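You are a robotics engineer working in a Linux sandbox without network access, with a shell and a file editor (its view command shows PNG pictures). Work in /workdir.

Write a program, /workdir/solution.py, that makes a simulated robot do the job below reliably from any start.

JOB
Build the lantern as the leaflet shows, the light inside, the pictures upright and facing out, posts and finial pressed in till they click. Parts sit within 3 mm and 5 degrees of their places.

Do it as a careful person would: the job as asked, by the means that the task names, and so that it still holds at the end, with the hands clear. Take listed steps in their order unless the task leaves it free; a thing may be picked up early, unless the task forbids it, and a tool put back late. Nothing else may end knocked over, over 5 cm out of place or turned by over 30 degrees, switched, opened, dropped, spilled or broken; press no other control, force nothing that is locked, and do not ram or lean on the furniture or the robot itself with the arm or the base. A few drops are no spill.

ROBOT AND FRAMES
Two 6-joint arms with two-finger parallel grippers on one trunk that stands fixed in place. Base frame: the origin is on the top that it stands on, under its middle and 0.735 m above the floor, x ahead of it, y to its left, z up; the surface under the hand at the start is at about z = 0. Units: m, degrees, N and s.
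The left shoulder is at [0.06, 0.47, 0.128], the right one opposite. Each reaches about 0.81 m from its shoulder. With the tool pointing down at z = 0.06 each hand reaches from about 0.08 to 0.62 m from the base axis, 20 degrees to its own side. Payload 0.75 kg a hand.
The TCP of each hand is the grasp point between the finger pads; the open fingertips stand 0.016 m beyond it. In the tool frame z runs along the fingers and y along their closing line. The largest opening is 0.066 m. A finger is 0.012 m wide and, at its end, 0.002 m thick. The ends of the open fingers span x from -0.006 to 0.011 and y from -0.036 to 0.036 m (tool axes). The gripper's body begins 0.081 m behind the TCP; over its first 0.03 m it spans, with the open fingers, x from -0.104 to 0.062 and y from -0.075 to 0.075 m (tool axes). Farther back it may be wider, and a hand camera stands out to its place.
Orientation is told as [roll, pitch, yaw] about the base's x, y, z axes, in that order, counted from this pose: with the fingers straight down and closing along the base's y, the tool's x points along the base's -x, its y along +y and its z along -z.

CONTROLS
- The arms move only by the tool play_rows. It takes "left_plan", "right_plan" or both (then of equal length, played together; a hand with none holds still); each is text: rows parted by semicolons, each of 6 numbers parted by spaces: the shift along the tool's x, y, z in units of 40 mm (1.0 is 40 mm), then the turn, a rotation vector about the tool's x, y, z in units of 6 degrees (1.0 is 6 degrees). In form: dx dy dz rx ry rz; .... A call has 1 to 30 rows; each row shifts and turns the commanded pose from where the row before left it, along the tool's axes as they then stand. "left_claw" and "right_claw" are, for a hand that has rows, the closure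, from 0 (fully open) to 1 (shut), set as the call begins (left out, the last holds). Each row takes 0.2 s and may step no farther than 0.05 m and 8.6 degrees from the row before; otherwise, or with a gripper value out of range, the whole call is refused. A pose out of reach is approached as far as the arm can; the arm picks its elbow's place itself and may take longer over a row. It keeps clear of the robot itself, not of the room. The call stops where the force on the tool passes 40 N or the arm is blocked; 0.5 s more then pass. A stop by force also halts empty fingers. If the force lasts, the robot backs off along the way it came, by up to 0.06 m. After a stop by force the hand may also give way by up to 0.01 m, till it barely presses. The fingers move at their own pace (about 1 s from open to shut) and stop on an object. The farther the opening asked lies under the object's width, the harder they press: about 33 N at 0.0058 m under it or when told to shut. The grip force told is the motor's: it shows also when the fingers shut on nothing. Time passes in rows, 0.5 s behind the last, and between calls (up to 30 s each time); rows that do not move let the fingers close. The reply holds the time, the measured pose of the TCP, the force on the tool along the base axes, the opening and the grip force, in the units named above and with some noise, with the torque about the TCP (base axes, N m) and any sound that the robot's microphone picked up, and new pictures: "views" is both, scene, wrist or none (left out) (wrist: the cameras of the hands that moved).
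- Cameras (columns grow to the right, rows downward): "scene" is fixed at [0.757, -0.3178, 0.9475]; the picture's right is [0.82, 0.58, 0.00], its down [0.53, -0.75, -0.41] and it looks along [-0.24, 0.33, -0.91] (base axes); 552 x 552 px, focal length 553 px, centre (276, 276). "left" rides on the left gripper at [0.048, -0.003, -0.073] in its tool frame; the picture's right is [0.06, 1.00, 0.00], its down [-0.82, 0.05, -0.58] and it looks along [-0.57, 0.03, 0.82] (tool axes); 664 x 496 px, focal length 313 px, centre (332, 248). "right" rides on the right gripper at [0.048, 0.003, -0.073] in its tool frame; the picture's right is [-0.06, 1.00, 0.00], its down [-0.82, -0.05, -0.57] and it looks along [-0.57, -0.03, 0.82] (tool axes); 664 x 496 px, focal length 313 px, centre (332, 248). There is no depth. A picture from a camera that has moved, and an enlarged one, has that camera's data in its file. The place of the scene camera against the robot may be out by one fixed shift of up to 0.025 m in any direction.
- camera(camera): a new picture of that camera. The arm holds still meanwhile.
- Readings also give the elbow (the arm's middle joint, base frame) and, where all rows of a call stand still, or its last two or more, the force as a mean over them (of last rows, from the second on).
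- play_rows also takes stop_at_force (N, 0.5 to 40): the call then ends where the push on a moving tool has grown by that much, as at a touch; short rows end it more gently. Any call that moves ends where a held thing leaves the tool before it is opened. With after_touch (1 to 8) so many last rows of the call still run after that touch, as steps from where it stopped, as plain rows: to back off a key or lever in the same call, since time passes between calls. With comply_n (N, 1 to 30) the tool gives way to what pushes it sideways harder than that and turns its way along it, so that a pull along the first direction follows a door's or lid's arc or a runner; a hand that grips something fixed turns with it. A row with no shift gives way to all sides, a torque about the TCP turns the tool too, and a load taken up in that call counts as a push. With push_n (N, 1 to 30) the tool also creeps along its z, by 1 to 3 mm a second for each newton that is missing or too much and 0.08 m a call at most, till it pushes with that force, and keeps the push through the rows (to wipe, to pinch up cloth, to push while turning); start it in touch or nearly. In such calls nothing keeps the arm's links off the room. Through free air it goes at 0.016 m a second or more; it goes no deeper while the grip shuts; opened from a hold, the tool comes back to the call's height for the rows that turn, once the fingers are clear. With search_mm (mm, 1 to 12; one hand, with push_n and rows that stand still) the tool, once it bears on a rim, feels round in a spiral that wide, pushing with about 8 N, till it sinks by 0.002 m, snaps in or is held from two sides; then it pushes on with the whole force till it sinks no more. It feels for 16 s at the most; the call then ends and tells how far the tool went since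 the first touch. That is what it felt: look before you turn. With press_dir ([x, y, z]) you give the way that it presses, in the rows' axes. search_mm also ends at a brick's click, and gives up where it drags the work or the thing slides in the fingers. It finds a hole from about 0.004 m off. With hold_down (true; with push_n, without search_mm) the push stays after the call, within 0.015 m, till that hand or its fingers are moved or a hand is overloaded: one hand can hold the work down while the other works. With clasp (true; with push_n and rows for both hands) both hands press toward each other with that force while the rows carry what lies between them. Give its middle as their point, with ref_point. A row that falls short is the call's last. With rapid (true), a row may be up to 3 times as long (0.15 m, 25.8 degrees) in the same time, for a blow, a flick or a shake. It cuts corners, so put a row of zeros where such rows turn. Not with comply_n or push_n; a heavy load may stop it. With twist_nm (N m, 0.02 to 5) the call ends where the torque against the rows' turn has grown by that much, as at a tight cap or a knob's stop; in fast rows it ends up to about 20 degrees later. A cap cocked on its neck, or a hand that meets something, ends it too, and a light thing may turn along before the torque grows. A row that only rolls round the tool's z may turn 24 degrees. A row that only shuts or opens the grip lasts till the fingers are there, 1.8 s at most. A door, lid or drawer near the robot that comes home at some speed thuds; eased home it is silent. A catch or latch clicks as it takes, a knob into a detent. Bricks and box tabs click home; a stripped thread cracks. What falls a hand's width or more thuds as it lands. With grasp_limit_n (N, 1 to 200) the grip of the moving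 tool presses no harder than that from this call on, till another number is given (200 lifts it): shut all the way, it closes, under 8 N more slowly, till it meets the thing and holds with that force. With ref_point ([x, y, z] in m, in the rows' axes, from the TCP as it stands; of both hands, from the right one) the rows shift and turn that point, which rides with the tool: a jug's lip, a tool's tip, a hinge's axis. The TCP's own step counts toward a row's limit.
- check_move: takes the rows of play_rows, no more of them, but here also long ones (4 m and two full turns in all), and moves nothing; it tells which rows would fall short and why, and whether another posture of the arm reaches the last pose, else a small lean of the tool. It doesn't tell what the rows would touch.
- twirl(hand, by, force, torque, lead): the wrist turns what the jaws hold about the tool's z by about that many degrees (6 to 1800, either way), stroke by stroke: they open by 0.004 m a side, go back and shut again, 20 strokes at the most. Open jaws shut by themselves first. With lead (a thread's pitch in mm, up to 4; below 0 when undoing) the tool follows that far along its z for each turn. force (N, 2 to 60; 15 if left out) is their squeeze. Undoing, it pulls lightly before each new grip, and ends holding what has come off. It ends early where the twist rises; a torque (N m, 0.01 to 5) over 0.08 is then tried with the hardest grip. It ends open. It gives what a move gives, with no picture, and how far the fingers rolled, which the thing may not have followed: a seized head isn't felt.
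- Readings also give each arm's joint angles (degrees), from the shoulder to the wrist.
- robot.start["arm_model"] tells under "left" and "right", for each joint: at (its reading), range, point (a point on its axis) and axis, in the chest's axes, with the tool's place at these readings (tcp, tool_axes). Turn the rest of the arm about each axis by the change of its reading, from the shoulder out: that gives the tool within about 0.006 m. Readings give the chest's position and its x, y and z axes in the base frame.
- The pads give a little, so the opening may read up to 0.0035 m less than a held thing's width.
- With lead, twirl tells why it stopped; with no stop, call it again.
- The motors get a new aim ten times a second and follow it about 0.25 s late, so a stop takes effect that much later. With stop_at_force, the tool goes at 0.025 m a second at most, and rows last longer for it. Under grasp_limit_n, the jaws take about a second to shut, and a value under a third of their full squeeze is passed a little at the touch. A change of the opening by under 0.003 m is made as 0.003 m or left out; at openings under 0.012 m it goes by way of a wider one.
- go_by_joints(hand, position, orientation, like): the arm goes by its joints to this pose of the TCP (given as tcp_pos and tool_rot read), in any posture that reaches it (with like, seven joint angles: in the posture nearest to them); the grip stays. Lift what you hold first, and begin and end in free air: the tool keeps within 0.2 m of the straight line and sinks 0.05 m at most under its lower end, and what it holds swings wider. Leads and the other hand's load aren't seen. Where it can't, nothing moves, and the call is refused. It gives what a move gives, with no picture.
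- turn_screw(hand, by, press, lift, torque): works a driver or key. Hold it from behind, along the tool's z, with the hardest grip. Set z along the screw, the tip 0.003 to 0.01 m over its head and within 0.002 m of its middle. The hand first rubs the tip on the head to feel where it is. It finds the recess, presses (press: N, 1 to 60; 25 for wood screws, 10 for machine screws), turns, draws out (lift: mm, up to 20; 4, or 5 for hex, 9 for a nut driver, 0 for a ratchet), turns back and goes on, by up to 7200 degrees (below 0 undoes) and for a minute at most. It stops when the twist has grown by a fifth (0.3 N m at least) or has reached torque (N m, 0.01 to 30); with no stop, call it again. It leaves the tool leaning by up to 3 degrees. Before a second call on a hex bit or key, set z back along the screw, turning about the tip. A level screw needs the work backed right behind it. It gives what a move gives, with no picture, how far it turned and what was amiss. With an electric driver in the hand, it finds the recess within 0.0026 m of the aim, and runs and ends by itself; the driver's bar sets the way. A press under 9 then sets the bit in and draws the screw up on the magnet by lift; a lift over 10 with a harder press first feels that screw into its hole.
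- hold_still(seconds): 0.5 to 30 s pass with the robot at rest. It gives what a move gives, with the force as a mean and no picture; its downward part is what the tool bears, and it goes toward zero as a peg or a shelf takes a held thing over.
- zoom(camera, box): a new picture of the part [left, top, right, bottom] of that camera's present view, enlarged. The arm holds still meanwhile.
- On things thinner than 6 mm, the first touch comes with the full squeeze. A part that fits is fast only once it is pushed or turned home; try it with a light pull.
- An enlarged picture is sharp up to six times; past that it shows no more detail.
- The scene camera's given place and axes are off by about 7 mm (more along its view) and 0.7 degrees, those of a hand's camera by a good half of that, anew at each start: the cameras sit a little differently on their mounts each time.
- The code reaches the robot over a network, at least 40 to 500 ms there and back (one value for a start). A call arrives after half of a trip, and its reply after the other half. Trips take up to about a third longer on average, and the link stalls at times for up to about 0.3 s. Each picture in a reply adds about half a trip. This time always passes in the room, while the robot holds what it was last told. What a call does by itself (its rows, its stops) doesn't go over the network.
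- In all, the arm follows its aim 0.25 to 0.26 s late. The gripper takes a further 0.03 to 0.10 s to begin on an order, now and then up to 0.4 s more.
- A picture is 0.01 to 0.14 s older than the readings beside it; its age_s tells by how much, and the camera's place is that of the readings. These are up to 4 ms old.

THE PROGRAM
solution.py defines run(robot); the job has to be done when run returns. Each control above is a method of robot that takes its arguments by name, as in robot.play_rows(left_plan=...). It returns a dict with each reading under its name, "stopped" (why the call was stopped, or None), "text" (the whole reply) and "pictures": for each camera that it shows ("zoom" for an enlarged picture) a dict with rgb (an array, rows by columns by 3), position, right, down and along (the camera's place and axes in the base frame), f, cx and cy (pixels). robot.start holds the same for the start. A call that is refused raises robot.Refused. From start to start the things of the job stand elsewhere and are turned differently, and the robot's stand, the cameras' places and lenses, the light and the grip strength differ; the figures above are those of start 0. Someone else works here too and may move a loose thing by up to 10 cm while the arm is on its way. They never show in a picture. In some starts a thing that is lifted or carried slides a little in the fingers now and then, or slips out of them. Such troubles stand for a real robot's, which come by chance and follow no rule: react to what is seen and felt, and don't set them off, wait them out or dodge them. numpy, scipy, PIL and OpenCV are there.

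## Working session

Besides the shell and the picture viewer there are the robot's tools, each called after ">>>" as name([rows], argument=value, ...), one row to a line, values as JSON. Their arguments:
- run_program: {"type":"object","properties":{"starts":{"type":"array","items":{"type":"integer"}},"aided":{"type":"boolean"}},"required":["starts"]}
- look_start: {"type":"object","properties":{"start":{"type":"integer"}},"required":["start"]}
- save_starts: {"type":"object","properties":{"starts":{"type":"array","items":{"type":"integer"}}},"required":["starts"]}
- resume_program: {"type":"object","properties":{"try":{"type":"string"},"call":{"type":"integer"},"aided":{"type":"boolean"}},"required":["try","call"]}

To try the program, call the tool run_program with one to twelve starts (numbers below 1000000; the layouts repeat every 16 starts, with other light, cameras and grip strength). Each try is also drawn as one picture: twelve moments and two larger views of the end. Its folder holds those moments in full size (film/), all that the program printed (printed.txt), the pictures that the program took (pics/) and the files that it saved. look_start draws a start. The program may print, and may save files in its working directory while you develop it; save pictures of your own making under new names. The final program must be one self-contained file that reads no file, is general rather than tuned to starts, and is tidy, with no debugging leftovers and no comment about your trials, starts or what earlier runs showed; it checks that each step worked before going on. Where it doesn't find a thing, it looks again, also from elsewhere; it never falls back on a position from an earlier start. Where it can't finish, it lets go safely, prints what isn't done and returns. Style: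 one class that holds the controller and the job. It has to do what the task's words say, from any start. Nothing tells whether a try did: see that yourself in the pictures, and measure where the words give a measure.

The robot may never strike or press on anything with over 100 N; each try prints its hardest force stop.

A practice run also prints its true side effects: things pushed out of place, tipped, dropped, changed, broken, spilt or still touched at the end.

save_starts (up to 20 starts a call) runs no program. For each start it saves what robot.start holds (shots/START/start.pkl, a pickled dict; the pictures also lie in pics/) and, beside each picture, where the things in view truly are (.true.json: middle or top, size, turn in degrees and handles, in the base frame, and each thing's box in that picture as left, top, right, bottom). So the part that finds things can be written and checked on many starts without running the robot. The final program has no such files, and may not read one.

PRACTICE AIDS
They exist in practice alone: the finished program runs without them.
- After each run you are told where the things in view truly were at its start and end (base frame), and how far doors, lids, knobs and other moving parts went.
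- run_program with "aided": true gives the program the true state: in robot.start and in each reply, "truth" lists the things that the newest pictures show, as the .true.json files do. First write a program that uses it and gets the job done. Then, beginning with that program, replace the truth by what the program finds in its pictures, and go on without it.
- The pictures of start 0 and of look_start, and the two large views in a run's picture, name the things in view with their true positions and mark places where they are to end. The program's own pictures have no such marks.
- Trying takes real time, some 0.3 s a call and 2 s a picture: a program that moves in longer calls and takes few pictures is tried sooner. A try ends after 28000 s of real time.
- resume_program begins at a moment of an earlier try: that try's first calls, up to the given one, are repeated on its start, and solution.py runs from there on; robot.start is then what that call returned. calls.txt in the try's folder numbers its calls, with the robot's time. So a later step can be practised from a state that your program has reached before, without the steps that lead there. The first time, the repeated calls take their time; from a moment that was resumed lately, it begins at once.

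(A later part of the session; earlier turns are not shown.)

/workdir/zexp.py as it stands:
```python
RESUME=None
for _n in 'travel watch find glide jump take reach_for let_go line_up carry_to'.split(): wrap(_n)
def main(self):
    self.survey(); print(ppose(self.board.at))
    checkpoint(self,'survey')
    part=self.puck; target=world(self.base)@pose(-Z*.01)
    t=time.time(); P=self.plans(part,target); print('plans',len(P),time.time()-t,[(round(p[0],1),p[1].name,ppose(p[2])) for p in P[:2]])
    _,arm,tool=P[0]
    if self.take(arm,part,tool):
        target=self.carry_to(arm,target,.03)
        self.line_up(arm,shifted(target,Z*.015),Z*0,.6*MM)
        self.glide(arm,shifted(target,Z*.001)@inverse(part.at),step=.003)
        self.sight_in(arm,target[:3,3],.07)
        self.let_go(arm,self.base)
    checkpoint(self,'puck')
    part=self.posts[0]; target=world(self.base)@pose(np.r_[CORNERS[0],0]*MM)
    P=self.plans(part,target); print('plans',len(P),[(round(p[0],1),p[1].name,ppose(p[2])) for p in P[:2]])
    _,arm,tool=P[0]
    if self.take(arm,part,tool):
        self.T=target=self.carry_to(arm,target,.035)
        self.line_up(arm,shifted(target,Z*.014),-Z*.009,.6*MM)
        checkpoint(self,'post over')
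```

```bash
cd /workdir && ls && cat build.sh && wc -l src/*.py && cat src/a_head.py src/b_mesh.py src/c_parts.py
```

```text
G.json
__pycache__
ba.py
build.sh
c_parts_dev.py
dev.py
exp_head.py
geofit.py
kin.py
mont.py
off.py
pics
runs
shots
solution.py
src
start0
sub.py
t1.py
t10.py
t2.py
t3.py
t4.py
t5.py
t6.py
t7.py
t8.py
t9.py
tools_m.py
v
zdev.py
zexp.py
#!/bin/bash
cd /workdir; cat src/*.py > solution.py
if [ "$1" = dev ]; then python3 - <<'P'
s=open('zdev.py').read().replace("exec(open('/workdir/zexp.py').read())",open('zexp.py').read()).replace("exec(open('/workdir/dev.py').read())",open('dev.py').read())
open('solution.py','a').write(s)
P
fi
python3 -m py_compile solution.py && wc -l solution.py
   95 src/a_head.py
   78 src/b_mesh.py
  199 src/c_parts.py
  307 src/d_vision.py
  156 src/e_arm.py
  264 src/f_robot.py
  196 src/g_sight.py
  161 src/h_hand.py
   23 src/j_job.py
 1479 total
"""Builds the lantern kit with two soft arms.

Every part has a small solid model. Fitting the edges of these models to the pictures tells
where the parts and the hands truly are; the arms are then steered by what is left to go.
"""
import itertools
from types import SimpleNamespace

import cv2
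import numpy as np
from scipy import ndimage
from scipy.linalg import block_diag
from scipy.sparse.csgraph import dijkstra
from scipy.spatial.distance import cdist
from scipy.spatial.transform import Rotation

MM = 0.001
DEG = np.pi / 180
HANDS = ("left", "right")
X, Y, Z = np.eye(3)
DOWN = np.diag([-1.0, 1.0, -1.0])


# ---------------------------------------------------------------- poses

def unit(v):
    return np.asarray(v, float) / max(np.linalg.norm(v), 1e-12)


def turn(vector):
    """Rotation matrix of a rotation vector."""
    return cv2.Rodrigues(np.asarray(vector, float))[0]


def turn_vector(rot):
    return Rotation.from_matrix(rot).as_rotvec()


def about_z(a):
    c, s = np.cos(a), np.sin(a)
    return np.array([[c, -s, 0], [s, c, 0], [0, 0, 1]])


def about_y(a):
    c, s = np.cos(a), np.sin(a)
    return np.array([[c, 0, s], [0, 1, 0], [-s, 0, c]])


def pose(place=(0, 0, 0), rot=None):
    out = np.eye(4)
    out[:3, 3] = place
    if rot is not None:
        out[:3, :3] = rot
    return out


def inverse(a):
    return pose(-a[:3, :3].T @ a[:3, 3], a[:3, :3].T)


def apply(a, points):
    return np.asarray(points, float) @ a[:3, :3].T + a[:3, 3]


def shifted(a, shift):
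    return pose(a[:3, 3] + shift, a[:3, :3])


def nudged(a, step):
    """The pose shifted by step[:3] and turned about its own origin by step[3:]."""
    return pose(a[:3, 3] + step[:3], turn(step[3:]) @ a[:3, :3])


def step_between(a, b):
    return np.r_[b[:3, 3] - a[:3, 3], turn_vector(b[:3, :3] @ a[:3, :3].T)]


def spread(mm, deg):
    """Covariance of a pose from its uncertainties in mm and degrees."""
    return np.diag(np.r_[np.broadcast_to(mm, 3) * MM, np.broadcast_to(deg, 3) * DEG] ** 2)


def node(name, at, mesh=None, parent=None, **more):
    """A frame in the world, with the solid that it carries; `at` is its pose in the parent."""
    return SimpleNamespace(name=name, at=at, mesh=mesh, parent=parent, **more)


def world(item):
    return item.at if item.parent is None else world(item.parent) @ item.at


def rides_on(item, other):
    return item is not None and (item is other or rides_on(item.parent, other))


# ---------------------------------------------------------------- solid models (mm)

GREEN, HOLE, WHITE, GREY, BLACK, BOARD, WOOD, GOLD, OTHER = range(9)


def ring(points, z, at=(0, 0)):
    points = np.asarray(points, float)
    return np.c_[points + at, np.full(len(points), float(z))]


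def circle(radius, sides=24):
    angle = np.arange(sides) * 2 * np.pi / sides
    return radius * np.c_[np.cos(angle), np.sin(angle)]


def oblong(half_x, half_y=None, corner=0.0):
    half = np.array([half_x, half_x if half_y is None else half_y])
    signs = np.array([(1, 1), (-1, 1), (-1, -1), (1, -1)])
    if not corner:
        return signs * half
    arc = circle(corner, 16)
    return np.array([signs[k] * (half - corner) + arc[(4 * k + i) % 16]
                     for k in range(4) for i in range(5)])


def walls(rings, tone):
    """Faces between rings; rising rings face outward, sinking ones line a pit."""
    return [(tone, [np.array([a[i - 1], a[i], b[i], b[i - 1]])])
            for a, b in zip(rings, rings[1:]) for i in range(len(a))]


def solid(rings, tone, pits=()):
    top = [rings[-1]] + [pit[0] for pit in pits]
    return walls(rings, tone) + [(tone, top), (tone, [rings[0][::-1]])]


def pit(rings, tone):
    """A chamfered mouth in green, then a shaft with a floor."""
    return walls(rings[:2], GREEN) + walls(rings[1:], tone) + [(tone, [rings[-1]])]


def lathe(profile, tone, sides=24, pits=()):
    return solid([ring(circle(r, sides), z) for r, z in profile], tone, pits)


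def block(low, high, tone):
    low, high = np.array(low, float), np.array(high, float)
    outline = oblong(*(high - low)[:2] / 2)
    return solid([ring(outline, z, (low + high)[:2] / 2) for z in (low[2], high[2])], tone)


def mesh_of(faces):
    """Indexes the faces' corners and finds each edge with the faces on its two sides."""
    index, corners, loops, normals, sides = {}, [], [], [], {}
    for number, (_, face) in enumerate(faces):
        loops.append([])
        for loop in face:
            ids = []
            for point in loop:
                key = tuple(np.round(point, 4))
                if key not in index:
                    index[key] = len(corners)
                    corners.append(point)
                ids.append(index[key])
            loops[-1].append(np.array(ids))
            for a, b in zip(ids, ids[1:] + ids[:1]):
                if a != b:
                    sides.setdefault((min(a, b), max(a, b)), []).append(number)
        normals.append(unit(np.cross(face[0], np.roll(face[0], -1, axis=0)).sum(axis=0)))
    corners, normals = np.array(corners) * MM, np.array(normals)
    pairs = np.array([(f[0], f[-1]) for f in sides.values()])
    bend = (normals[pairs[:, 0]] * normals[pairs[:, 1]]).sum(axis=1)
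    return SimpleNamespace(
        corners=corners, loops=loops, normals=normals, tones=np.array([f[0] for f in faces]),
        anchors=corners[[loop[0][0] for loop in loops]], edges=np.array(list(sides)), pairs=pairs,
        sharp=(bend < np.cos(33 * DEG)) | (pairs[:, 0] == pairs[:, 1]))




# ---------------------------------------------------------------- the kit (mm)

PITCH, POST_BODY, PANEL_SIZE, ROOF_TOP = 38.0, 80.0, (3.1, 67.2, 79.0), 37.3
CORNERS = oblong(PITCH)


def kind(faces, boxes, **more):
    """A solid to look for, with boxes (low, high, corner radius) to keep clear of."""
    boxes = np.array([np.r_[np.add(low, high) / 2, np.subtract(high, low) / 2, corner] for low, high, corner in boxes])
    return dict(mesh=mesh_of(faces), boxes=boxes.reshape(-1, 7) * MM, **more)


def column(half, low, high, corner=0.0):
    return (-half, -half, low), (half, half, high), corner


def board_kind():
    wood = solid([ring(oblong(149.8, 299.5), z) for z in (-11, -3.5)], WOOD)
    return kind(wood + [(BOARD, [ring(oblong(146.5, 297), 0)])], [((-150, -300, -11), (150, 300, 0), 0)])


def base_kind():
    sockets = [[ring(oblong(h), z, at) for h, z in ((5.38, 0), (4.17, -1.6), (4.17, -11))] for at in CORNERS]
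    recess = [ring(circle(r, 32), z) for r, z in ((24, 0), (22.5, -1.3), (22.5, -10))]
    body = [ring(oblong(h, corner=c), z) for h, c, z in ((52, 6, -18), (52, 6, -10.01), (50, 4, -10), (50, 4, 0))]
    faces = solid(body, GREEN, sockets + [recess]) + pit(recess, GREEN)
    return kind(faces + [face for socket in sockets for face in pit(socket, HOLE)], [column(52, -18, 0, 6)])


def post_kind():
    def section(half):
        side = np.array([(8, -half), (4, -half), (4, half), (8, half), (8, 8)])
        return np.vstack([side @ turn(Z * k * np.pi / 2)[:2, :2].T for k in range(4)])

    body = solid([ring(section(h), z) for h, z in ((1.85, 0), (1.85, POST_BODY - 3.1), (3.35, POST_BODY))], GREEN)
    pin = lathe([(3.1, POST_BODY), (3.1, POST_BODY + 5), (1.5, POST_BODY + 7)], GREEN, 16)
    tenon = solid([ring(oblong(h), z) for h, z in ((2.8, -9), (4, -7.5), (4, 0))], GREEN)
    return kind(body + pin + tenon, [column(8, 0, POST_BODY), column(3.5, -9, POST_BODY + 7)],
                width=0.016, turns=4, rests=[(90, 8, range(0, 360, 30))], radius=0.03, middle=Z * 40 * MM)


def roof_kind():
    holes = [[ring(circle(3.6, 12), z, at) for z in (5, 0)] for at in CORNERS]
    plate = solid([ring(oblong(52, corner=6), z) for z in (0, 5)], GREEN, holes)
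    cap = solid([ring(oblong(31), 5), ring(oblong(14), 22)], GREEN)
    bore = [ring(circle(r, 16), ROOF_TOP - depth) for r, depth in ((5, 0), (4.1, 1.3), (4.1, 11))]
    neck = lathe([(12, 22), (12, ROOF_TOP)], GREEN, pits=[bore])
    faces = plate + cap + neck + pit(bore, HOLE) + [face for hole in holes for face in walls(hole, HOLE)]
    return kind(faces, [column(52, 0, 5, 6), column(27, 5, 12), column(21, 12, 17), column(15, 17, 22),
                        column(12, 22, ROOF_TOP, 12)],
                width=0.024, turns=4, tone=GREEN, patch=(0.022, 0.011), radius=0.075, middle=Z * 10 * MM, rests=[(0, 10, (0, 30, 60))])


def puck_kind():
    faces = lathe([(22, 0), (22, 22.4)], WHITE, 32) + lathe([(9.1, 22.4), (7.8, 28), (4.6, 32)], GOLD, 16)
    return kind(faces, [column(22, 0, 22.4, 22), column(9, 22.4, 34, 9)],
                width=0.044, turns=48, tone=GOLD, patch=(0.036, 2.5e-4), radius=0.03, middle=Z * 28 * MM, rests=[(0, 28, (0,)), (22, 31, range(0, 360, 90))])


def finial_kind():
    profile = [(2.6, -9), (3.9, -7.5), (3.9, 0), (9, 0), (9, 10), (7, 13), (4, 13.2), (6.7, 15.6),
               (7.8, 19.6), (6, 24.6), (1, 27)]
    return kind(lathe(profile, GOLD, 16), [column(4, -9, 0, 4), column(9, 0, 13, 9), column(7.5, 13, 26, 7.5)],
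                width=0.018, turns=48, tone=GOLD, patch=(0.016, 4e-4), radius=0.02, middle=Z * 10 * MM, rests=[(92, 9, range(0, 360, 30))])


def block_kind(size, tone, corner=0.0, **more):
    x, y, z = size
    return kind(solid([ring(oblong(x / 2, y / 2, corner), level) for level in (0, z)], tone),
                [((-x / 2, -y / 2, 0), (x / 2, y / 2, z), corner)], **more)


KINDS = dict(board=board_kind(), base=base_kind(), post=post_kind(), roof=roof_kind(), puck=puck_kind(),
             finial=finial_kind(), panel=block_kind(PANEL_SIZE, WHITE, width=0.003, turns=1, radius=0.05, middle=Z * 40 * MM),
             holder=block_kind((24, 24, 11), GREY, 2),
             rack=block_kind((10.2, 75, 14), BLACK), 
             leaflet=kind(block((-4, -205, 0), (0, 205, 310), WHITE), [((-50, -212, 0), (4, 212, 315), 0)]))

# Places on the board, from the middle of its top.
POST_HOLDERS = [(x, y) for y in (-125, -195) for x in (7, 85)]
PANEL_RACKS = [(x, y) for y in (128.1, 230.3) for x in (0, 85)]
FINIAL_HOLDER = (-95, 130)
BOARD_TOP = 11 * MM


def thing(name, at, parent=None, tracked=True):
    return node(name, at, parent=parent, tracked=tracked, masks=True, cov=spread(0.3, 0.3), **KINDS[name])


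def doubt(part, mm, deg):
    """Covariance of a part's pose, in its parent's axes. A round part is never turned about its own axis."""
    cov, axis = spread(mm, deg), np.r_[0, 0, 0, part.at[:3, 2]]
    keep = np.eye(6) - 0.99 * np.outer(axis, axis) * (part.name in ("puck", "finial"))
    return keep @ cov @ keep


# ---------------------------------------------------------------- the gripper (mm, tool frame)

PINCH = np.array([3.5, 0, 12]) * MM
WIDEST, OPENING, RELEASE = 0.066, 0.024, 0.012
BACK, LIFT = 0.04, 0.035


def pinch(point, bearing, tilt, roll=0):
    """The tool's pose on a part when it pinches a point; a positive tilt has the camera on top."""
    rot = about_z(bearing * DEG) @ turn(X * roll * DEG) @ about_y(tilt * DEG) @ DOWN
    return pose(np.multiply(point, MM) - rot @ PINCH, rot)


def leaning(tilt):
    return (tilt / 50) ** 2 + np.clip(-tilt / 30, 0, 1)


# (dislike, tool pose on the part)
GRIPS = dict(
    puck=[(leaning(tilt) + abs(roll) / 4, pinch((0, 0, 19), 0, tilt, roll))
          for tilt in range(-65, 66, 5) for roll in (0, -12, 12)],
    post=[(leaning(tilt), pinch((0, 0, 66), 0, tilt)) for tilt in range(-120, 121, 10)],
    roof=[(leaning(tilt), pinch((0, 0, 31), bearing, tilt)) for tilt in range(-50, 51, 10) for bearing in range(0, 90, 15)],
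    finial=[(leaning(tilt) / 2, pinch((0, 0, 6), 0, tilt)) for tilt in range(-140, 141, 10)])


def finger_section(back):
    """Low x, high x, inner y and outer y of a finger that far back from its tip."""
    x0, x1 = -1.35 - 0.372 * min(back, 68), 8.65 + 0.198 * min(back, 68) + np.interp(back, (28, 42, 70), (0, 8, 3))
    return x0, x1, min(0.104 * back, 7), min(1.1 + 0.446 * back, 26)


def finger_mesh(side, backs):
    rings = []
    for back in backs:
        x0, x1, y0, y1 = finger_section(back)
        rings.append(ring([(x1, y1 * side), (x0, y1 * side), (x0, y0 * side), (x1, y0 * side)][::side], 16 - back))
    return mesh_of(solid(rings, BLACK))


def finger_balls():
    balls = []
    for back in (1, 4, 8, 13, 19, 26, 34, 43, 53, 64, 77, 90):
        x0, x1, y0, y1 = finger_section(back)
        radius = (y1 - y0) / 2 + 0.3
        balls += [(x, (y0 + y1) / 2, 16 - back, radius) for x in np.linspace(x0 + radius, x1 - radius, 3)]
    return np.array(balls) * MM


FINGER_BALLS = finger_balls()
PALM_BALLS = MM * np.array(
    [(x, y, -92, 13) for x in (-10, 10) for y in np.linspace(-54, 54, 7)]
    + [(x, y, z, 7) for x in (-16, 0, 16) for y in (-69, 69) for z in (-87, -98)]
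    + [(x, y, z, 16) for x, z in ((-96, -111), (-78, -119)) for y in (-9, 9)]
    + [(51, 0, -79, 13), (34, 0, -88, 10), (-55, 0, -122, 16), (-32, 0, -122, 20),
       (0, 0, -125, 30), (0, 0, -160, 31), (0, 0, -200, 38)])
PALM = mesh_of(block((-23, -75, -104), (23, 75, -81), BLACK) + block((-110, -22, -134), (-45, 22, -96), BLACK)
               + block((-45, -25, -225), (28, 25, -104), BLACK))
LENS = mesh_of(block((30, -9, -90), (62, 9, -69), BLACK))
FOREARM = mesh_of(block((-30, -30, -20), (30, 30, 300), BLACK))


def hand_balls(gap):
    """Balls (x, y, z, radius) that fill the gripper."""
    finger = FINGER_BALLS + (0, gap / 2, 0, 0)
    return np.vstack([finger, finger * (1, -1, 1, 1), PALM_BALLS])


def part_balls(part):
    """Points on the edges of a part's boxes, as balls without a radius."""
    points = []
    for box in part.boxes:
        half = box[3:6] - 0.3 * box[6] * (X + Y)
        steps = [np.linspace(-h, h, 2 + int(h / 0.012)) for h in half]
        points += [(*(box[:3] + p), 0) for p in itertools.product(*steps) if np.isclose(np.abs(p), half).sum() > 1]
    return np.array(points)


def placed(at, balls):
    return np.c_[apply(at, balls[:, :3]), balls[:, 3]]


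def boxes_of(things):
    """The things' boxes in the world: axes, middles, half sizes and corner radii."""
    rows = [(world(t)[:3, :3], apply(world(t), box[:3]), box[3:6], box[6]) for t in things for box in t.boxes]
    return [np.array(v) for v in zip(*rows)]


def gaps(balls, boxes, table=True):
    """How far each ball is from the nearest box or the table."""
    axes, middles, halves, corners = boxes
    local = balls[:, :3] @ np.hstack(axes) - np.einsum("bi,bij->bj", middles, axes).ravel()
    beyond = np.abs(local.reshape(len(balls), -1, 3)) - halves
    x, y, z = beyond[..., 0] + corners, beyond[..., 1] + corners, beyond[..., 2]
    flat = np.hypot(np.maximum(x, 0), np.maximum(y, 0)) + np.minimum(np.maximum(x, y), 0) - corners
    apart = np.hypot(np.maximum(flat, 0), np.maximum(z, 0)) + np.minimum(np.maximum(flat, z), 0)
    return np.minimum(apart.min(axis=1), balls[:, 2] if table else np.inf) - balls[:, 3]


def gap_between(a, b):
    return (cdist(a[:, :3], b[:, :3]) - a[:, 3:] - b[:, 3]).min()
```

```bash
cd /workdir && cat src/d_vision.py src/e_arm.py
```

```text
# ---------------------------------------------------------------- fitting models to pictures

NEAR = 0.01
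#                 green hole white grey black board wood gold other
BRIGHTNESS = np.array([3, 0, 7, 6, 1, 3, 5, 4, 3])


def hues(rgb):
    """How green, golden and wood-coloured each colour is, from 0 to 1."""
    r, g, b = rgb[..., 0], rgb[..., 1], rgb[..., 2]
    green = np.clip(((g - np.maximum(r, b)) / (g + 12) - 0.08) / 0.1, 0, 1)
    warm = (r - b) / (r + 12)
    return green, np.clip((warm - 0.5) / 0.14, 0, 1), np.clip((warm - 0.24) / 0.1, 0, 1)


def view_of(picture, camera):
    rgb = cv2.GaussianBlur(picture["rgb"].astype(np.float32), (0, 0), 0.8)
    return SimpleNamespace(camera=camera, rgb=rgb, f=picture["f"], size=rgb.shape[1::-1],
                           centre=np.array([picture["cx"], picture["cy"]]) - 0.5)


def pixels(view, local):
    return view.centre + view.f * local[..., :2] / np.maximum(local[..., 2:], NEAR / 2)


def project(view, points):
    return pixels(view, apply(inverse(world(view.camera)), points))


def frustum(view):
    """Planes (a, b, c, d) in the camera's frame that are positive inside the picture."""
    (cx, cy), (w, h), f = view.centre, view.size, view.f
    return np.array([(0, 0, 1, -NEAR), (f, 0, cx + 2, 0), (-f, 0, w + 1 - cx, 0),
                     (0, f, cy + 2, 0), (0, -f, h + 1 - cy, 0)])


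def clipped(loop, planes):
    for plane in planes:
        level = loop @ plane[:3] + plane[3]
        if len(loop) == 0 or level.min() >= 0:
            continue
        kept = []
        for i in range(len(loop)):
            if (level[i - 1] < 0) != (level[i] < 0):
                kept.append(loop[i - 1] + (loop[i] - loop[i - 1]) * level[i - 1] / (level[i - 1] - level[i]))
            if level[i] >= 0:
                kept.append(loop[i])
        loop = np.array(kept).reshape(-1, 3)
    return loop


def render(view, bodies):
    """Which face of which body each pixel shows. The last face stands for the background."""
    w, h = view.size
    nearness = np.zeros((h, w), np.float32)
    shown = np.full((h, w), -1, np.int32)
    us = ((np.arange(w) - view.centre[0]) / view.f).astype(np.float32)
    vs = ((np.arange(h) - view.centre[1]) / view.f).astype(np.float32)[:, None]
    eye, bounds = inverse(world(view.camera)), frustum(view)
    table, seen = [], []
    for number, body in enumerate(bodies):
        mesh, at = body.mesh, eye @ world(body)
        corners = apply(at, mesh.corners)
        outside = corners @ bounds[:, :3].T + bounds[:, 3] < 0
        if outside.all(axis=0).any():
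            continue
        normals = mesh.normals @ at[:3, :3].T
        offsets = (normals * apply(at, mesh.anchors)).sum(axis=1)
        seen.append((number, corners, offsets < 0))
        spots, astray = pixels(view, corners), outside.any(axis=1)
        for face in np.flatnonzero(offsets < -1e-6):
            ids = mesh.loops[face]
            if astray[ids[0]].any():
                if outside[ids[0]].all(axis=0).any():
                    continue
                loops = [pixels(view, clipped(corners[i], bounds)) for i in ids]
                loops = [loop for loop in loops if len(loop) > 2]
                if not loops:
                    continue
            else:
                loops = [spots[i] for i in ids]
            x0, y0 = np.maximum(loops[0].min(axis=0), 0).astype(int)
            x1, y1 = np.minimum(loops[0].max(axis=0) + 2, (w, h)).astype(int)
            if x1 <= x0 or y1 <= y0:
                continue
            mask = np.zeros((y1 - y0, x1 - x0), np.uint8)
            cv2.fillPoly(mask, [((loop - (x0, y0)) * 16).astype(np.int32) for loop in loops], 1, shift=4)
            plane = (normals[face] / offsets[face]).astype(np.float32)
            near = plane[0] * us[x0:x1] + plane[2] + plane[1] * vs[y0:y1]
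            near = np.minimum(near, 1 / max(corners[ids[0], 2].min(), NEAR))
            front = (mask > 0) & (near > nearness[y0:y1, x0:x1])
            nearness[y0:y1, x0:x1][front] = near[front]
            shown[y0:y1, x0:x1][front] = len(table)
            table.append((number, mesh.tones[face], *plane))
    table = np.array(table + [(-1, OTHER, 0, 0, 1e-3)])
    return SimpleNamespace(face=shown, body=table[:, 0].astype(int), tone=table[:, 1].astype(int),
                           plane=table[:, 2:], seen=seen)


def edge_samples(view, bodies, gap=7):
    """Points on the model edges that should show, with the tones on their two sides."""
    drawn, bounds, parts = render(view, bodies), frustum(view), []
    for number, corners, front in drawn.seen:
        mesh = bodies[number].mesh
        if not bodies[number].tracked:
            continue
        facing = front[mesh.pairs].sum(axis=1)
        ids = np.flatnonzero((facing == 1) | ((facing == 2) & mesh.sharp))
        a, b = corners[mesh.edges[ids, 0]], corners[mesh.edges[ids, 1]]
        la, lb = (c @ bounds[:, :3].T + bounds[:, 3] for c in (a, b))
        cut = la / np.where(la == lb, 1, la - lb)
        t0, t1 = np.where(la < 0, cut, 0).max(axis=1), np.where(lb < 0, cut, 1).min(axis=1)
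        inside = (t1 > t0) & ~((la < 0) & (lb < 0)).any(axis=1)
        ids, a, b, t0, t1 = (v[inside] for v in (ids, a, b, t0, t1))
        first, last = a + (b - a) * t0[:, None], a + (b - a) * t1[:, None]
        run = pixels(view, last) - pixels(view, first)
        length = np.linalg.norm(run, axis=1)
        count = np.where(length > 1.5, np.clip(np.round(length / gap), 1, 40), 0).astype(int)
        of = np.repeat(np.arange(len(ids)), count)
        share = (np.arange(len(of)) - np.repeat(np.cumsum(count) - count, count) + 0.5) / count[of]
        share = share * first[of, 2] / (share * first[of, 2] + (1 - share) * last[of, 2])
        parts.append((np.full(len(of), number), ids[of], t0[of] + share * (t1 - t0)[of],
                      first[of] + share[:, None] * (last - first)[of],
                      run[of][:, ::-1] * (1, -1) / length[of, None], np.minimum(length / gap, 1)[of]))
    if not parts:
        return None
    body, edge, share, local, normal, weight = (np.concatenate(v) for v in zip(*parts))
    spot = pixels(view, local)
    keep = ((spot > 4) & (spot < np.array(view.size) - 5)).all(axis=1)

    def face_at(offset):
        u, v = np.clip(np.round(spot + offset * normal), 0, np.array(view.size) - 1).astype(int).T
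        return drawn.face[v, u]

    faces = np.c_[face_at(-2), face_at(2)]
    owner, tone, planes = drawn.body[faces], drawn.tone[faces], drawn.plane[faces]
    depth = local[:, 2:] / np.maximum((planes * local[:, None]).sum(axis=2), 1e-6)
    own = owner == body[:, None]
    ahead = local[:, 2:] - depth
    keep &= own.any(axis=1) & (ahead < np.where(own, 4 * MM, 1.5 * MM)).all(axis=1)
    keep &= (own & (np.abs(ahead) < 4 * MM)).any(axis=1)
    bend = (planes[:, 0] * planes[:, 1]).sum(axis=1) / np.linalg.norm(planes, axis=2).prod(axis=1)
    alike = tone[:, 0] == tone[:, 1]
    keep &= ~alike | (bend < 0.85) | (np.abs(ahead).max(axis=1) > 5 * MM)
    keep &= ~(alike & np.isin(tone[:, 0], (HOLE, BLACK, GOLD, WOOD)))
    masked = np.array([not b.tracked and b.masks for b in bodies] + [False])
    for offset in (-7, 7):
        near = face_at(offset)
        keep &= ~(masked[drawn.body[near]] & ((drawn.plane[near] * local).sum(axis=1) > 1))
    if not keep.any():
        return None
    point = apply(world(view.camera), local)
    for number in np.unique(body):
        point[body == number] = apply(inverse(world(bodies[number])), point[body == number])
    return SimpleNamespace(view=view, bodies=bodies, body=body[keep], edge=edge[keep], share=share[keep],
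                           point=point[keep], spot=spot[keep], normal=normal[keep], tone=tone[keep],
                           weight=(weight * np.where(alike, 0.4, 1))[keep], scale=view.f / local[keep, 2])


def scan(found, reach):
    """Scores, along each sample's normal, how much the picture looks like its edge."""
    steps = np.arange(-reach - 3, reach + 4, dtype=np.float32)
    along = found.normal[:, ::-1] * (1, -1)
    colour = 0
    for side in (-1.5, 0, 1.5):
        grid = ((found.spot + side * along)[:, None] + steps[:, None] * found.normal[:, None]).astype(np.float32)
        colour = colour + cv2.remap(found.view.rgb, grid[..., 0], grid[..., 1], cv2.INTER_LINEAR,
                                    borderMode=cv2.BORDER_REPLICATE) / 3
    slope = np.linalg.norm(colour[:, 2:] - colour[:, :-2], axis=2)
    low, mid, high = slope[:, 1:-3], slope[:, 2:-2], slope[:, 3:-1]
    peak = (mid >= low) & (mid > high)
    found.offset = steps[3:-3] + np.where(peak, (high - low) / np.maximum(2 * (2 * mid - low - high), 1e-6), 0)
    green, gold, wood = hues(colour)
    light, plain = colour.mean(axis=2), (1 - green) * (1 - wood)
    dark = np.clip((75 - light) / 25, 0, 1)
    match = np.stack([np.maximum(green, np.clip((22 - light) / 10, 0, 1)), np.clip((110 - light) / 25, 0, 1),
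                      np.maximum(plain, 0.5 * (1 - green) * (1 - gold)), plain,
                      np.maximum(plain * np.clip((125 - light) / 25, 0, 1), dark * (1 - green)), plain,
                      np.maximum(wood * (1 - 0.6 * gold), 0.3 * plain), np.maximum(gold, 0.5 * wood), 1 + 0 * plain])
    rows = np.arange(len(light))
    (a, b), before, after = found.tone.T, slice(None, -6), slice(6, None)
    score = peak * mid / (mid + 0.12 * light[:, 3:-3] + 4) * (mid > 3.5)
    score = score * match[a, rows, before] * match[b, rows, after]
    for this, other, part in ((a, b, before), (b, a, after)):
        vague = (this == OTHER) & np.isin(other, (GREEN, GOLD))
        score[vague] *= 1 - 0.8 * match[other, rows, part][vague]
    rise = (BRIGHTNESS[b] - BRIGHTNESS[a]) * ((found.tone != OTHER).all(axis=1) | (found.tone == BLACK).any(axis=1))
    coloured = np.isin(found.tone, (GREEN, GOLD, WOOD)).any(axis=1) & ~(found.tone == HOLE).any(axis=1)
    wrong = (light[:, after] - light[:, before]) * rise[:, None] < 0
    score = score * np.where(wrong & ~coloured[:, None], np.where((found.tone == WHITE).any(axis=1), 0.5, 0.1)[:, None], 1)
    found.score = score.astype(np.float32)
    return found


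def linearised(found, free):
    """How far each sample has moved along its normal, and how the free frames would move it."""
    view, points = found.view, np.empty_like(found.point)
    signs = np.zeros((len(points), len(free)))
    for number in np.unique(found.body):
        body, mine = found.bodies[number], found.body == number
        points[mine] = apply(world(body), found.point[mine])
        signs[mine] = [int(rides_on(body, item)) - int(rides_on(view.camera, item)) for item in free]
    camera = world(view.camera)
    local = apply(inverse(camera), points)
    moved = ((pixels(view, local) - found.spot) * found.normal).sum(axis=1)
    pull = np.c_[found.normal, -(found.normal * local[:, :2]).sum(axis=1) / local[:, 2]]
    pull = (pull * view.f / local[:, 2:]) @ camera[:3, :3].T
    columns = []
    for k, item in enumerate(free):
        axes = np.eye(3) if item.parent is None else world(item.parent)[:3, :3]
        lever = np.cross(points - world(item)[:3, 3], pull)
        columns.append(signs[:, k:k + 1] * np.c_[pull @ axes, lever @ axes])
    return moved, np.hstack(columns)


def coarse(views, bodies, item, cov, seed=0, most=110):
    """Searches the uncertain range of one frame for the pose at which most edges agree."""
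    root, dice, tables = np.linalg.cholesky(cov), np.random.default_rng(seed), []
    for view in views:
        found = edge_samples(view, bodies, gap=10)
        if found is None:
            continue
        rates = linearised(found, [item])[1] @ root
        sway = np.linalg.norm(rates, axis=1)
        use = (sway > 1e-6) & ((found.tone[:, 0] != found.tone[:, 1]) | (found.tone[:, 0] == WHITE))
        if use.any():
            reach = int(np.clip(3 * np.percentile(sway[use], 90), 8, most))
            score = np.pad(scan(found, reach).score[use], ((0, 0), (most - reach + 12,) * 2))
            tables.append((rates[use], score * found.weight[use, None], np.maximum(found.scale[use] * MM / 4, 1)))
    if not tables:
        return
    rates, score, coarseness = (np.concatenate(v) for v in zip(*tables))
    pick = dice.permutation(len(rates))[:500]
    rates, score = rates[pick].astype(np.float32), score[pick]
    sway, rows = np.sqrt((rates ** 2).sum(axis=1).mean()), np.arange(len(pick))[:, None]
    best, size, count = np.zeros((1, 6)), 1.3, 4000
    while True:
        blur = max(1.5, 0.22 * sway * size)
        soft = np.zeros_like(score)
        for width, share in ((blur * 1.6, 0.35), (blur, 0.35), (blur * 0.5, 0.3)):
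            soft += share * ndimage.maximum_filter1d(score, 2 * int(width) + 1, axis=1)
        tries = np.vstack([best, best[dice.integers(len(best), size=count)] + size * dice.normal(size=(count, 6))])
        columns = np.clip(rates @ tries.T.astype(np.float32) + most + 12.5, 0, score.shape[1] - 1).astype(np.int16)
        merit = soft[rows, columns].sum(axis=0)
        merit = merit / max(merit.max(), 1e-6) - 0.003 * (tries ** 2).sum(axis=1)
        best = tries[np.argsort(-merit)[:25]]
        if blur <= 1.5:
            break
        size, count = size * 0.5, 2000
    item.at = nudged(item.at, root @ best[0])


def fit(views, bodies, priors, reaches=(12, 6)):
    """Moves the frames in priors, a list of (frame, expected pose, covariance), onto the pictures."""
    free = [item for item, _, _ in priors]
    stiff = np.zeros((6 * len(free),) * 2)
    for k, (_, _, cov) in enumerate(priors):
        stiff[6 * k:6 * k + 6, 6 * k:6 * k + 6] = np.linalg.inv(cov)
    normal, scans = stiff, []
    for reach in reaches:
        scans = [scan(s, reach + 2) for s in (edge_samples(view, bodies) for view in views) if s is not None]
        for width in np.geomspace(reach / 2, max(1.0, reach / 6), 6):
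            normal = stiff.copy()
            pull = stiff @ np.concatenate([step_between(item.at, mean) for item, mean, _ in priors])
            for found in scans:
                moved, rates = linearised(found, free)
                slack = np.hypot(width, 0.15 * MM * found.scale)
                miss = found.offset - moved[:, None]
                merit = found.score / (1 + (miss / slack[:, None]) ** 2) ** 2
                rows, best = np.arange(len(miss)), merit.argmax(axis=1)
                found.miss, found.merit = miss[rows, best], merit[rows, best]
                found.hit = (found.score[rows, best] > 0.12) & (np.abs(found.miss) < np.hypot(1.6, 0.45 * MM * found.scale))
                weight = found.weight * found.merit / (1 + (0.3 * MM * found.scale) ** 2)
                normal += rates.T @ (rates * weight[:, None])
                pull += rates.T @ (weight * found.miss)
            for item, step in zip(free, np.linalg.solve(normal, pull).reshape(-1, 6)):
                item.at = nudged(item.at, step)
    return SimpleNamespace(scans=scans, free=free, cov=np.linalg.inv(normal))


def support(result, wanted, view=None):
    """The share of the wanted bodies' outline that the pictures bear out, and its length."""
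    hits = total = 0.0
    for found in result.scans:
        if view is None or found.view is view:
            mine = np.array([any(b is w for w in wanted) for b in found.bodies])[found.body]
            mine &= found.tone[:, 0] != found.tone[:, 1]
            hits += found.weight[mine & found.hit].sum()
            total += found.weight[mine].sum()
    return hits / max(total, 1e-6), total




def lock_on(views, bodies, item, wanted, enough=0.8):
    """Searches for one frame, ever more widely, till the views bear the wanted bodies out."""
    expected, tries = item.at, []
    for seed, (afresh, wider) in enumerate(((True, 1), (False, 0.5), (True, 3), (False, 1), (True, 6), (False, 0.5))):
        item.at = expected if afresh else max(tries, key=lambda t: t[0])[2]
        coarse(views, bodies, item, item.cov * wider, seed)
        share, length = support(fit(views, bodies, [(item, expected, item.cov * 2)], (8,)), wanted)
        off = step_between(expected, item.at)
        tries.append((share * min(length / 15, 1) - 0.003 * off @ np.linalg.solve(item.cov, off), share, item.at))
        if share > enough and length > 15:
            break
    _, share, item.at = max(tries, key=lambda t: t[0])
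    return share
# ---------------------------------------------------------------- the arm

UPPER, CRANK, FORE, HAND = np.hypot(0.3, 0.06), np.arctan2(0.06, 0.3), 0.3, 0.2
LOWEST = np.array([-100, -60, 27, -140, 18, -168]) * DEG
HIGHEST = np.array([100, 67, 150, 140, 121, 168]) * DEG
LEVER = np.array([0.6, 0.6, 0.45, 0.22, 0.22, 0.1])
STIFFNESS = np.array([43, 265, 227, 78, 37, 10.4])
FRICTION = np.array([0.25, 0.7, 0.5, 0.15, 0.22, 0.4]) * DEG


def chain(shoulder, q):
    """The tool's pose, and a point and the direction of each joint's axis."""
    swing = about_z(q[0])
    fore = swing @ about_y(q[1] + q[2])
    elbow = shoulder + UPPER * swing @ about_y(q[1] + CRANK)[:, 2]
    wrist = elbow + FORE * fore[:, 2]
    rolled = fore @ about_z(q[3])
    rot = rolled @ about_y(q[4]) @ about_z(q[5])
    points = np.array([shoulder, shoulder, elbow, wrist, wrist, wrist])
    axes = np.array([Z, swing[:, 1], swing[:, 1], fore[:, 2], rolled[:, 1], rot[:, 2]])
    return pose(wrist + HAND * rot[:, 2], rot), points, axes


def jacobian(shoulder, q):
    tool, points, axes = chain(shoulder, q)
    return np.c_[np.cross(axes, tool[:3, 3] - points), axes].T


def joints_for(shoulder, tool, near=None):
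    """Joint angles for a tool pose, elbow up; beyond reach the arm is simply stretched."""
    wrist = tool[:3, 3] - HAND * tool[:3, 2] - shoulder
    bend = np.arccos(np.clip((wrist @ wrist - UPPER ** 2 - FORE ** 2) / (2 * UPPER * FORE), -1, 1))
    lean = np.arctan2(np.hypot(*wrist[:2]), wrist[2]) - np.arctan2(FORE * np.sin(bend), UPPER + FORE * np.cos(bend))
    swing = np.arctan2(wrist[1], wrist[0])
    m = (about_z(swing) @ about_y(lean + bend)).T @ tool[:3, :3]
    q = np.array([swing, lean - CRANK, bend + CRANK, np.arctan2(m[1, 2], m[0, 2]),
                  np.arccos(np.clip(m[2, 2], -1, 1)), np.arctan2(m[2, 1], -m[2, 0])])
    return q if near is None else near + (q - near + np.pi) % (2 * np.pi) - np.pi


def in_range(q, margin=0.0):
    return bool((q > LOWEST + margin).all() and (q < HIGHEST - margin).all())


def weight_levers(shoulder, q):
    """The moment of the arm's own weight about each joint, in N m."""
    tool, points, axes = chain(shoulder, q)
    places = np.array([(points[1] + points[2]) / 2, (points[2] + points[3]) / 2,
                       apply(tool, (-0.01, 0, -0.12))])
    loads = np.array([0.85, 0.75, 0.8])[:, None] * -9.8 * Z
    first = (0, 0, 1, 2, 2, 2)
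    return np.array([axes[j] @ np.cross(places[first[j]:] - points[j], loads[first[j]:]).sum(axis=0)
                     for j in range(6)])


def row_text(poses):
    rows = []
    for a, b in zip(poses, poses[1:]):
        step = inverse(a) @ b
        rows.append(" ".join("%.5f" % v for v in np.r_[step[:3, 3] / 0.04, turn_vector(step[:3, :3]) / (6 * DEG)]))
    return ";".join(rows)




def arm_balls(shoulder, q, balls):
    """The hand's balls and some along the two links, in the world."""
    tool, points, _ = chain(shoulder, q)
    shares = np.linspace(0, 1, 6)[1:, None]
    links = np.vstack([points[1] + shares * (points[2] - points[1]), points[2] + shares * (points[3] - points[2])])
    return np.vstack([placed(tool, balls), np.c_[links, np.full(len(links), 0.037)]])


def span(a, b):
    """About how far the hand goes between two sets of joint angles."""
    return np.linalg.norm((b - a) * LEVER)


# ---------------------------------------------------------------- learning an arm's errors

def nearness(a, b, width):
    return np.exp(-0.5 * cdist(a * LEVER, b * LEVER, "sqeuclidean") / width ** 2)


def posture(shoulder, q, mileage):
    """The ways in which the true tool pose may differ from the read one: everywhere, nearby, by play."""
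    rates, whole = jacobian(shoulder, q), np.eye(6)
    whole[:3, 3:] = np.cross(np.eye(3), chain(shoulder, q)[0][:3, 3] - shoulder)
    return SimpleNamespace(
        q=q, mileage=mileage,
        everywhere=np.c_[whole @ np.sqrt(spread(12, 0.7)), rates * 1.5 * DEG,
                         rates * weight_levers(shoulder, q) * 0.2 * DEG],
        nearby=np.c_[rates * 0.6 * DEG, np.sqrt(spread(1.5, 0.3))],
        play=np.c_[rates * 0.1 * DEG, np.sqrt(spread(0.3, 0.05))])


def stacked(postures):
    return SimpleNamespace(**{key: np.vstack([getattr(p, key) for p in postures]) for key in vars(postures[0])})


def kinship(a, b):
    """Covariance between the reading errors at two stacks of postures."""
    each = np.ones((6, 6))
    return (a.everywhere @ b.everywhere.T + a.nearby @ b.nearby.T * np.kron(nearness(a.q, b.q, 0.15), each)
            + a.play @ b.play.T * np.kron(np.exp(-np.abs(a.mileage - b.mileage.T) / 0.01), each))


def error_model(sights):
    """Regression over sights: (posture, error seen there, its covariance)."""
    postures, errors, noises = zip(*sights)
    postures = stacked(postures)
    weights = np.linalg.inv(kinship(postures, postures) + block_diag(*noises))
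    return SimpleNamespace(postures=postures, weights=weights, gains=weights @ np.concatenate(errors))


def reading_error(model, at):
    """The step from the read tool pose to the true one, and its covariance."""
    at = stacked([at])
    if model is None:
        return np.zeros(6), kinship(at, at)
    kin = kinship(at, model.postures)
    return kin @ model.gains, kinship(at, at) - kin @ model.weights @ kin.T


def leads(shoulder, seen, qs, sides):
    """How far each joint's aim has to lead its angle, at rest after moving to these sides.

    seen holds earlier (angles, sides, leads); a side of 0 marks a joint that told nothing.
    """
    count = len(seen)
    angles = np.array([s[0] for s in seen] + list(qs))
    signs = np.array([s[1] for s in seen] + list(sides))
    sag = np.array([weight_levers(shoulder, q) for q in angles]) / STIFFNESS
    result = signs * FRICTION - sag
    close = nearness(angles, angles[:count], 0.15) if count else None
    for j in range(6):
        use = np.flatnonzero(signs[:count, j])
        if len(use):
            side, load = signs[:, j], sag[:, j] / DEG
            terms = np.c_[0.3 + 0 * side, 0.4 * load, 0.25 * side, 0.2 * side * np.abs(load)]
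            kin = terms @ terms[use].T + close[:, use] * (0.15 ** 2 + 0.08 ** 2 * np.outer(side, side[use]))
            missed = np.array([seen[k][2][j] for k in use]) - result[use, j]
            result[count:, j] += kin[count:] @ np.linalg.solve(kin[use] + 0.09 ** 2 * np.eye(len(use)), missed)
    return result[count:]


def eased(count):
    """Shares of a way that starts and ends slowly, in steps of at most 1 / count."""
    steps = np.r_[0.3, 0.7, np.ones(max(int(np.ceil(count - 2.1)), 0)), 0.7, 0.3, 0.1]
    return np.cumsum(steps) / steps.sum()


def strain(q):
    """How awkward a posture is."""
    bend, wrist = (q[2] - CRANK) / DEG, q[4] / DEG
    return (max(50 - bend, 0) / 20) ** 2 + (max(45 - wrist, 0) / 20) ** 2 + (max(abs(q[3]) / DEG - 70, 0) / 40) ** 2
```

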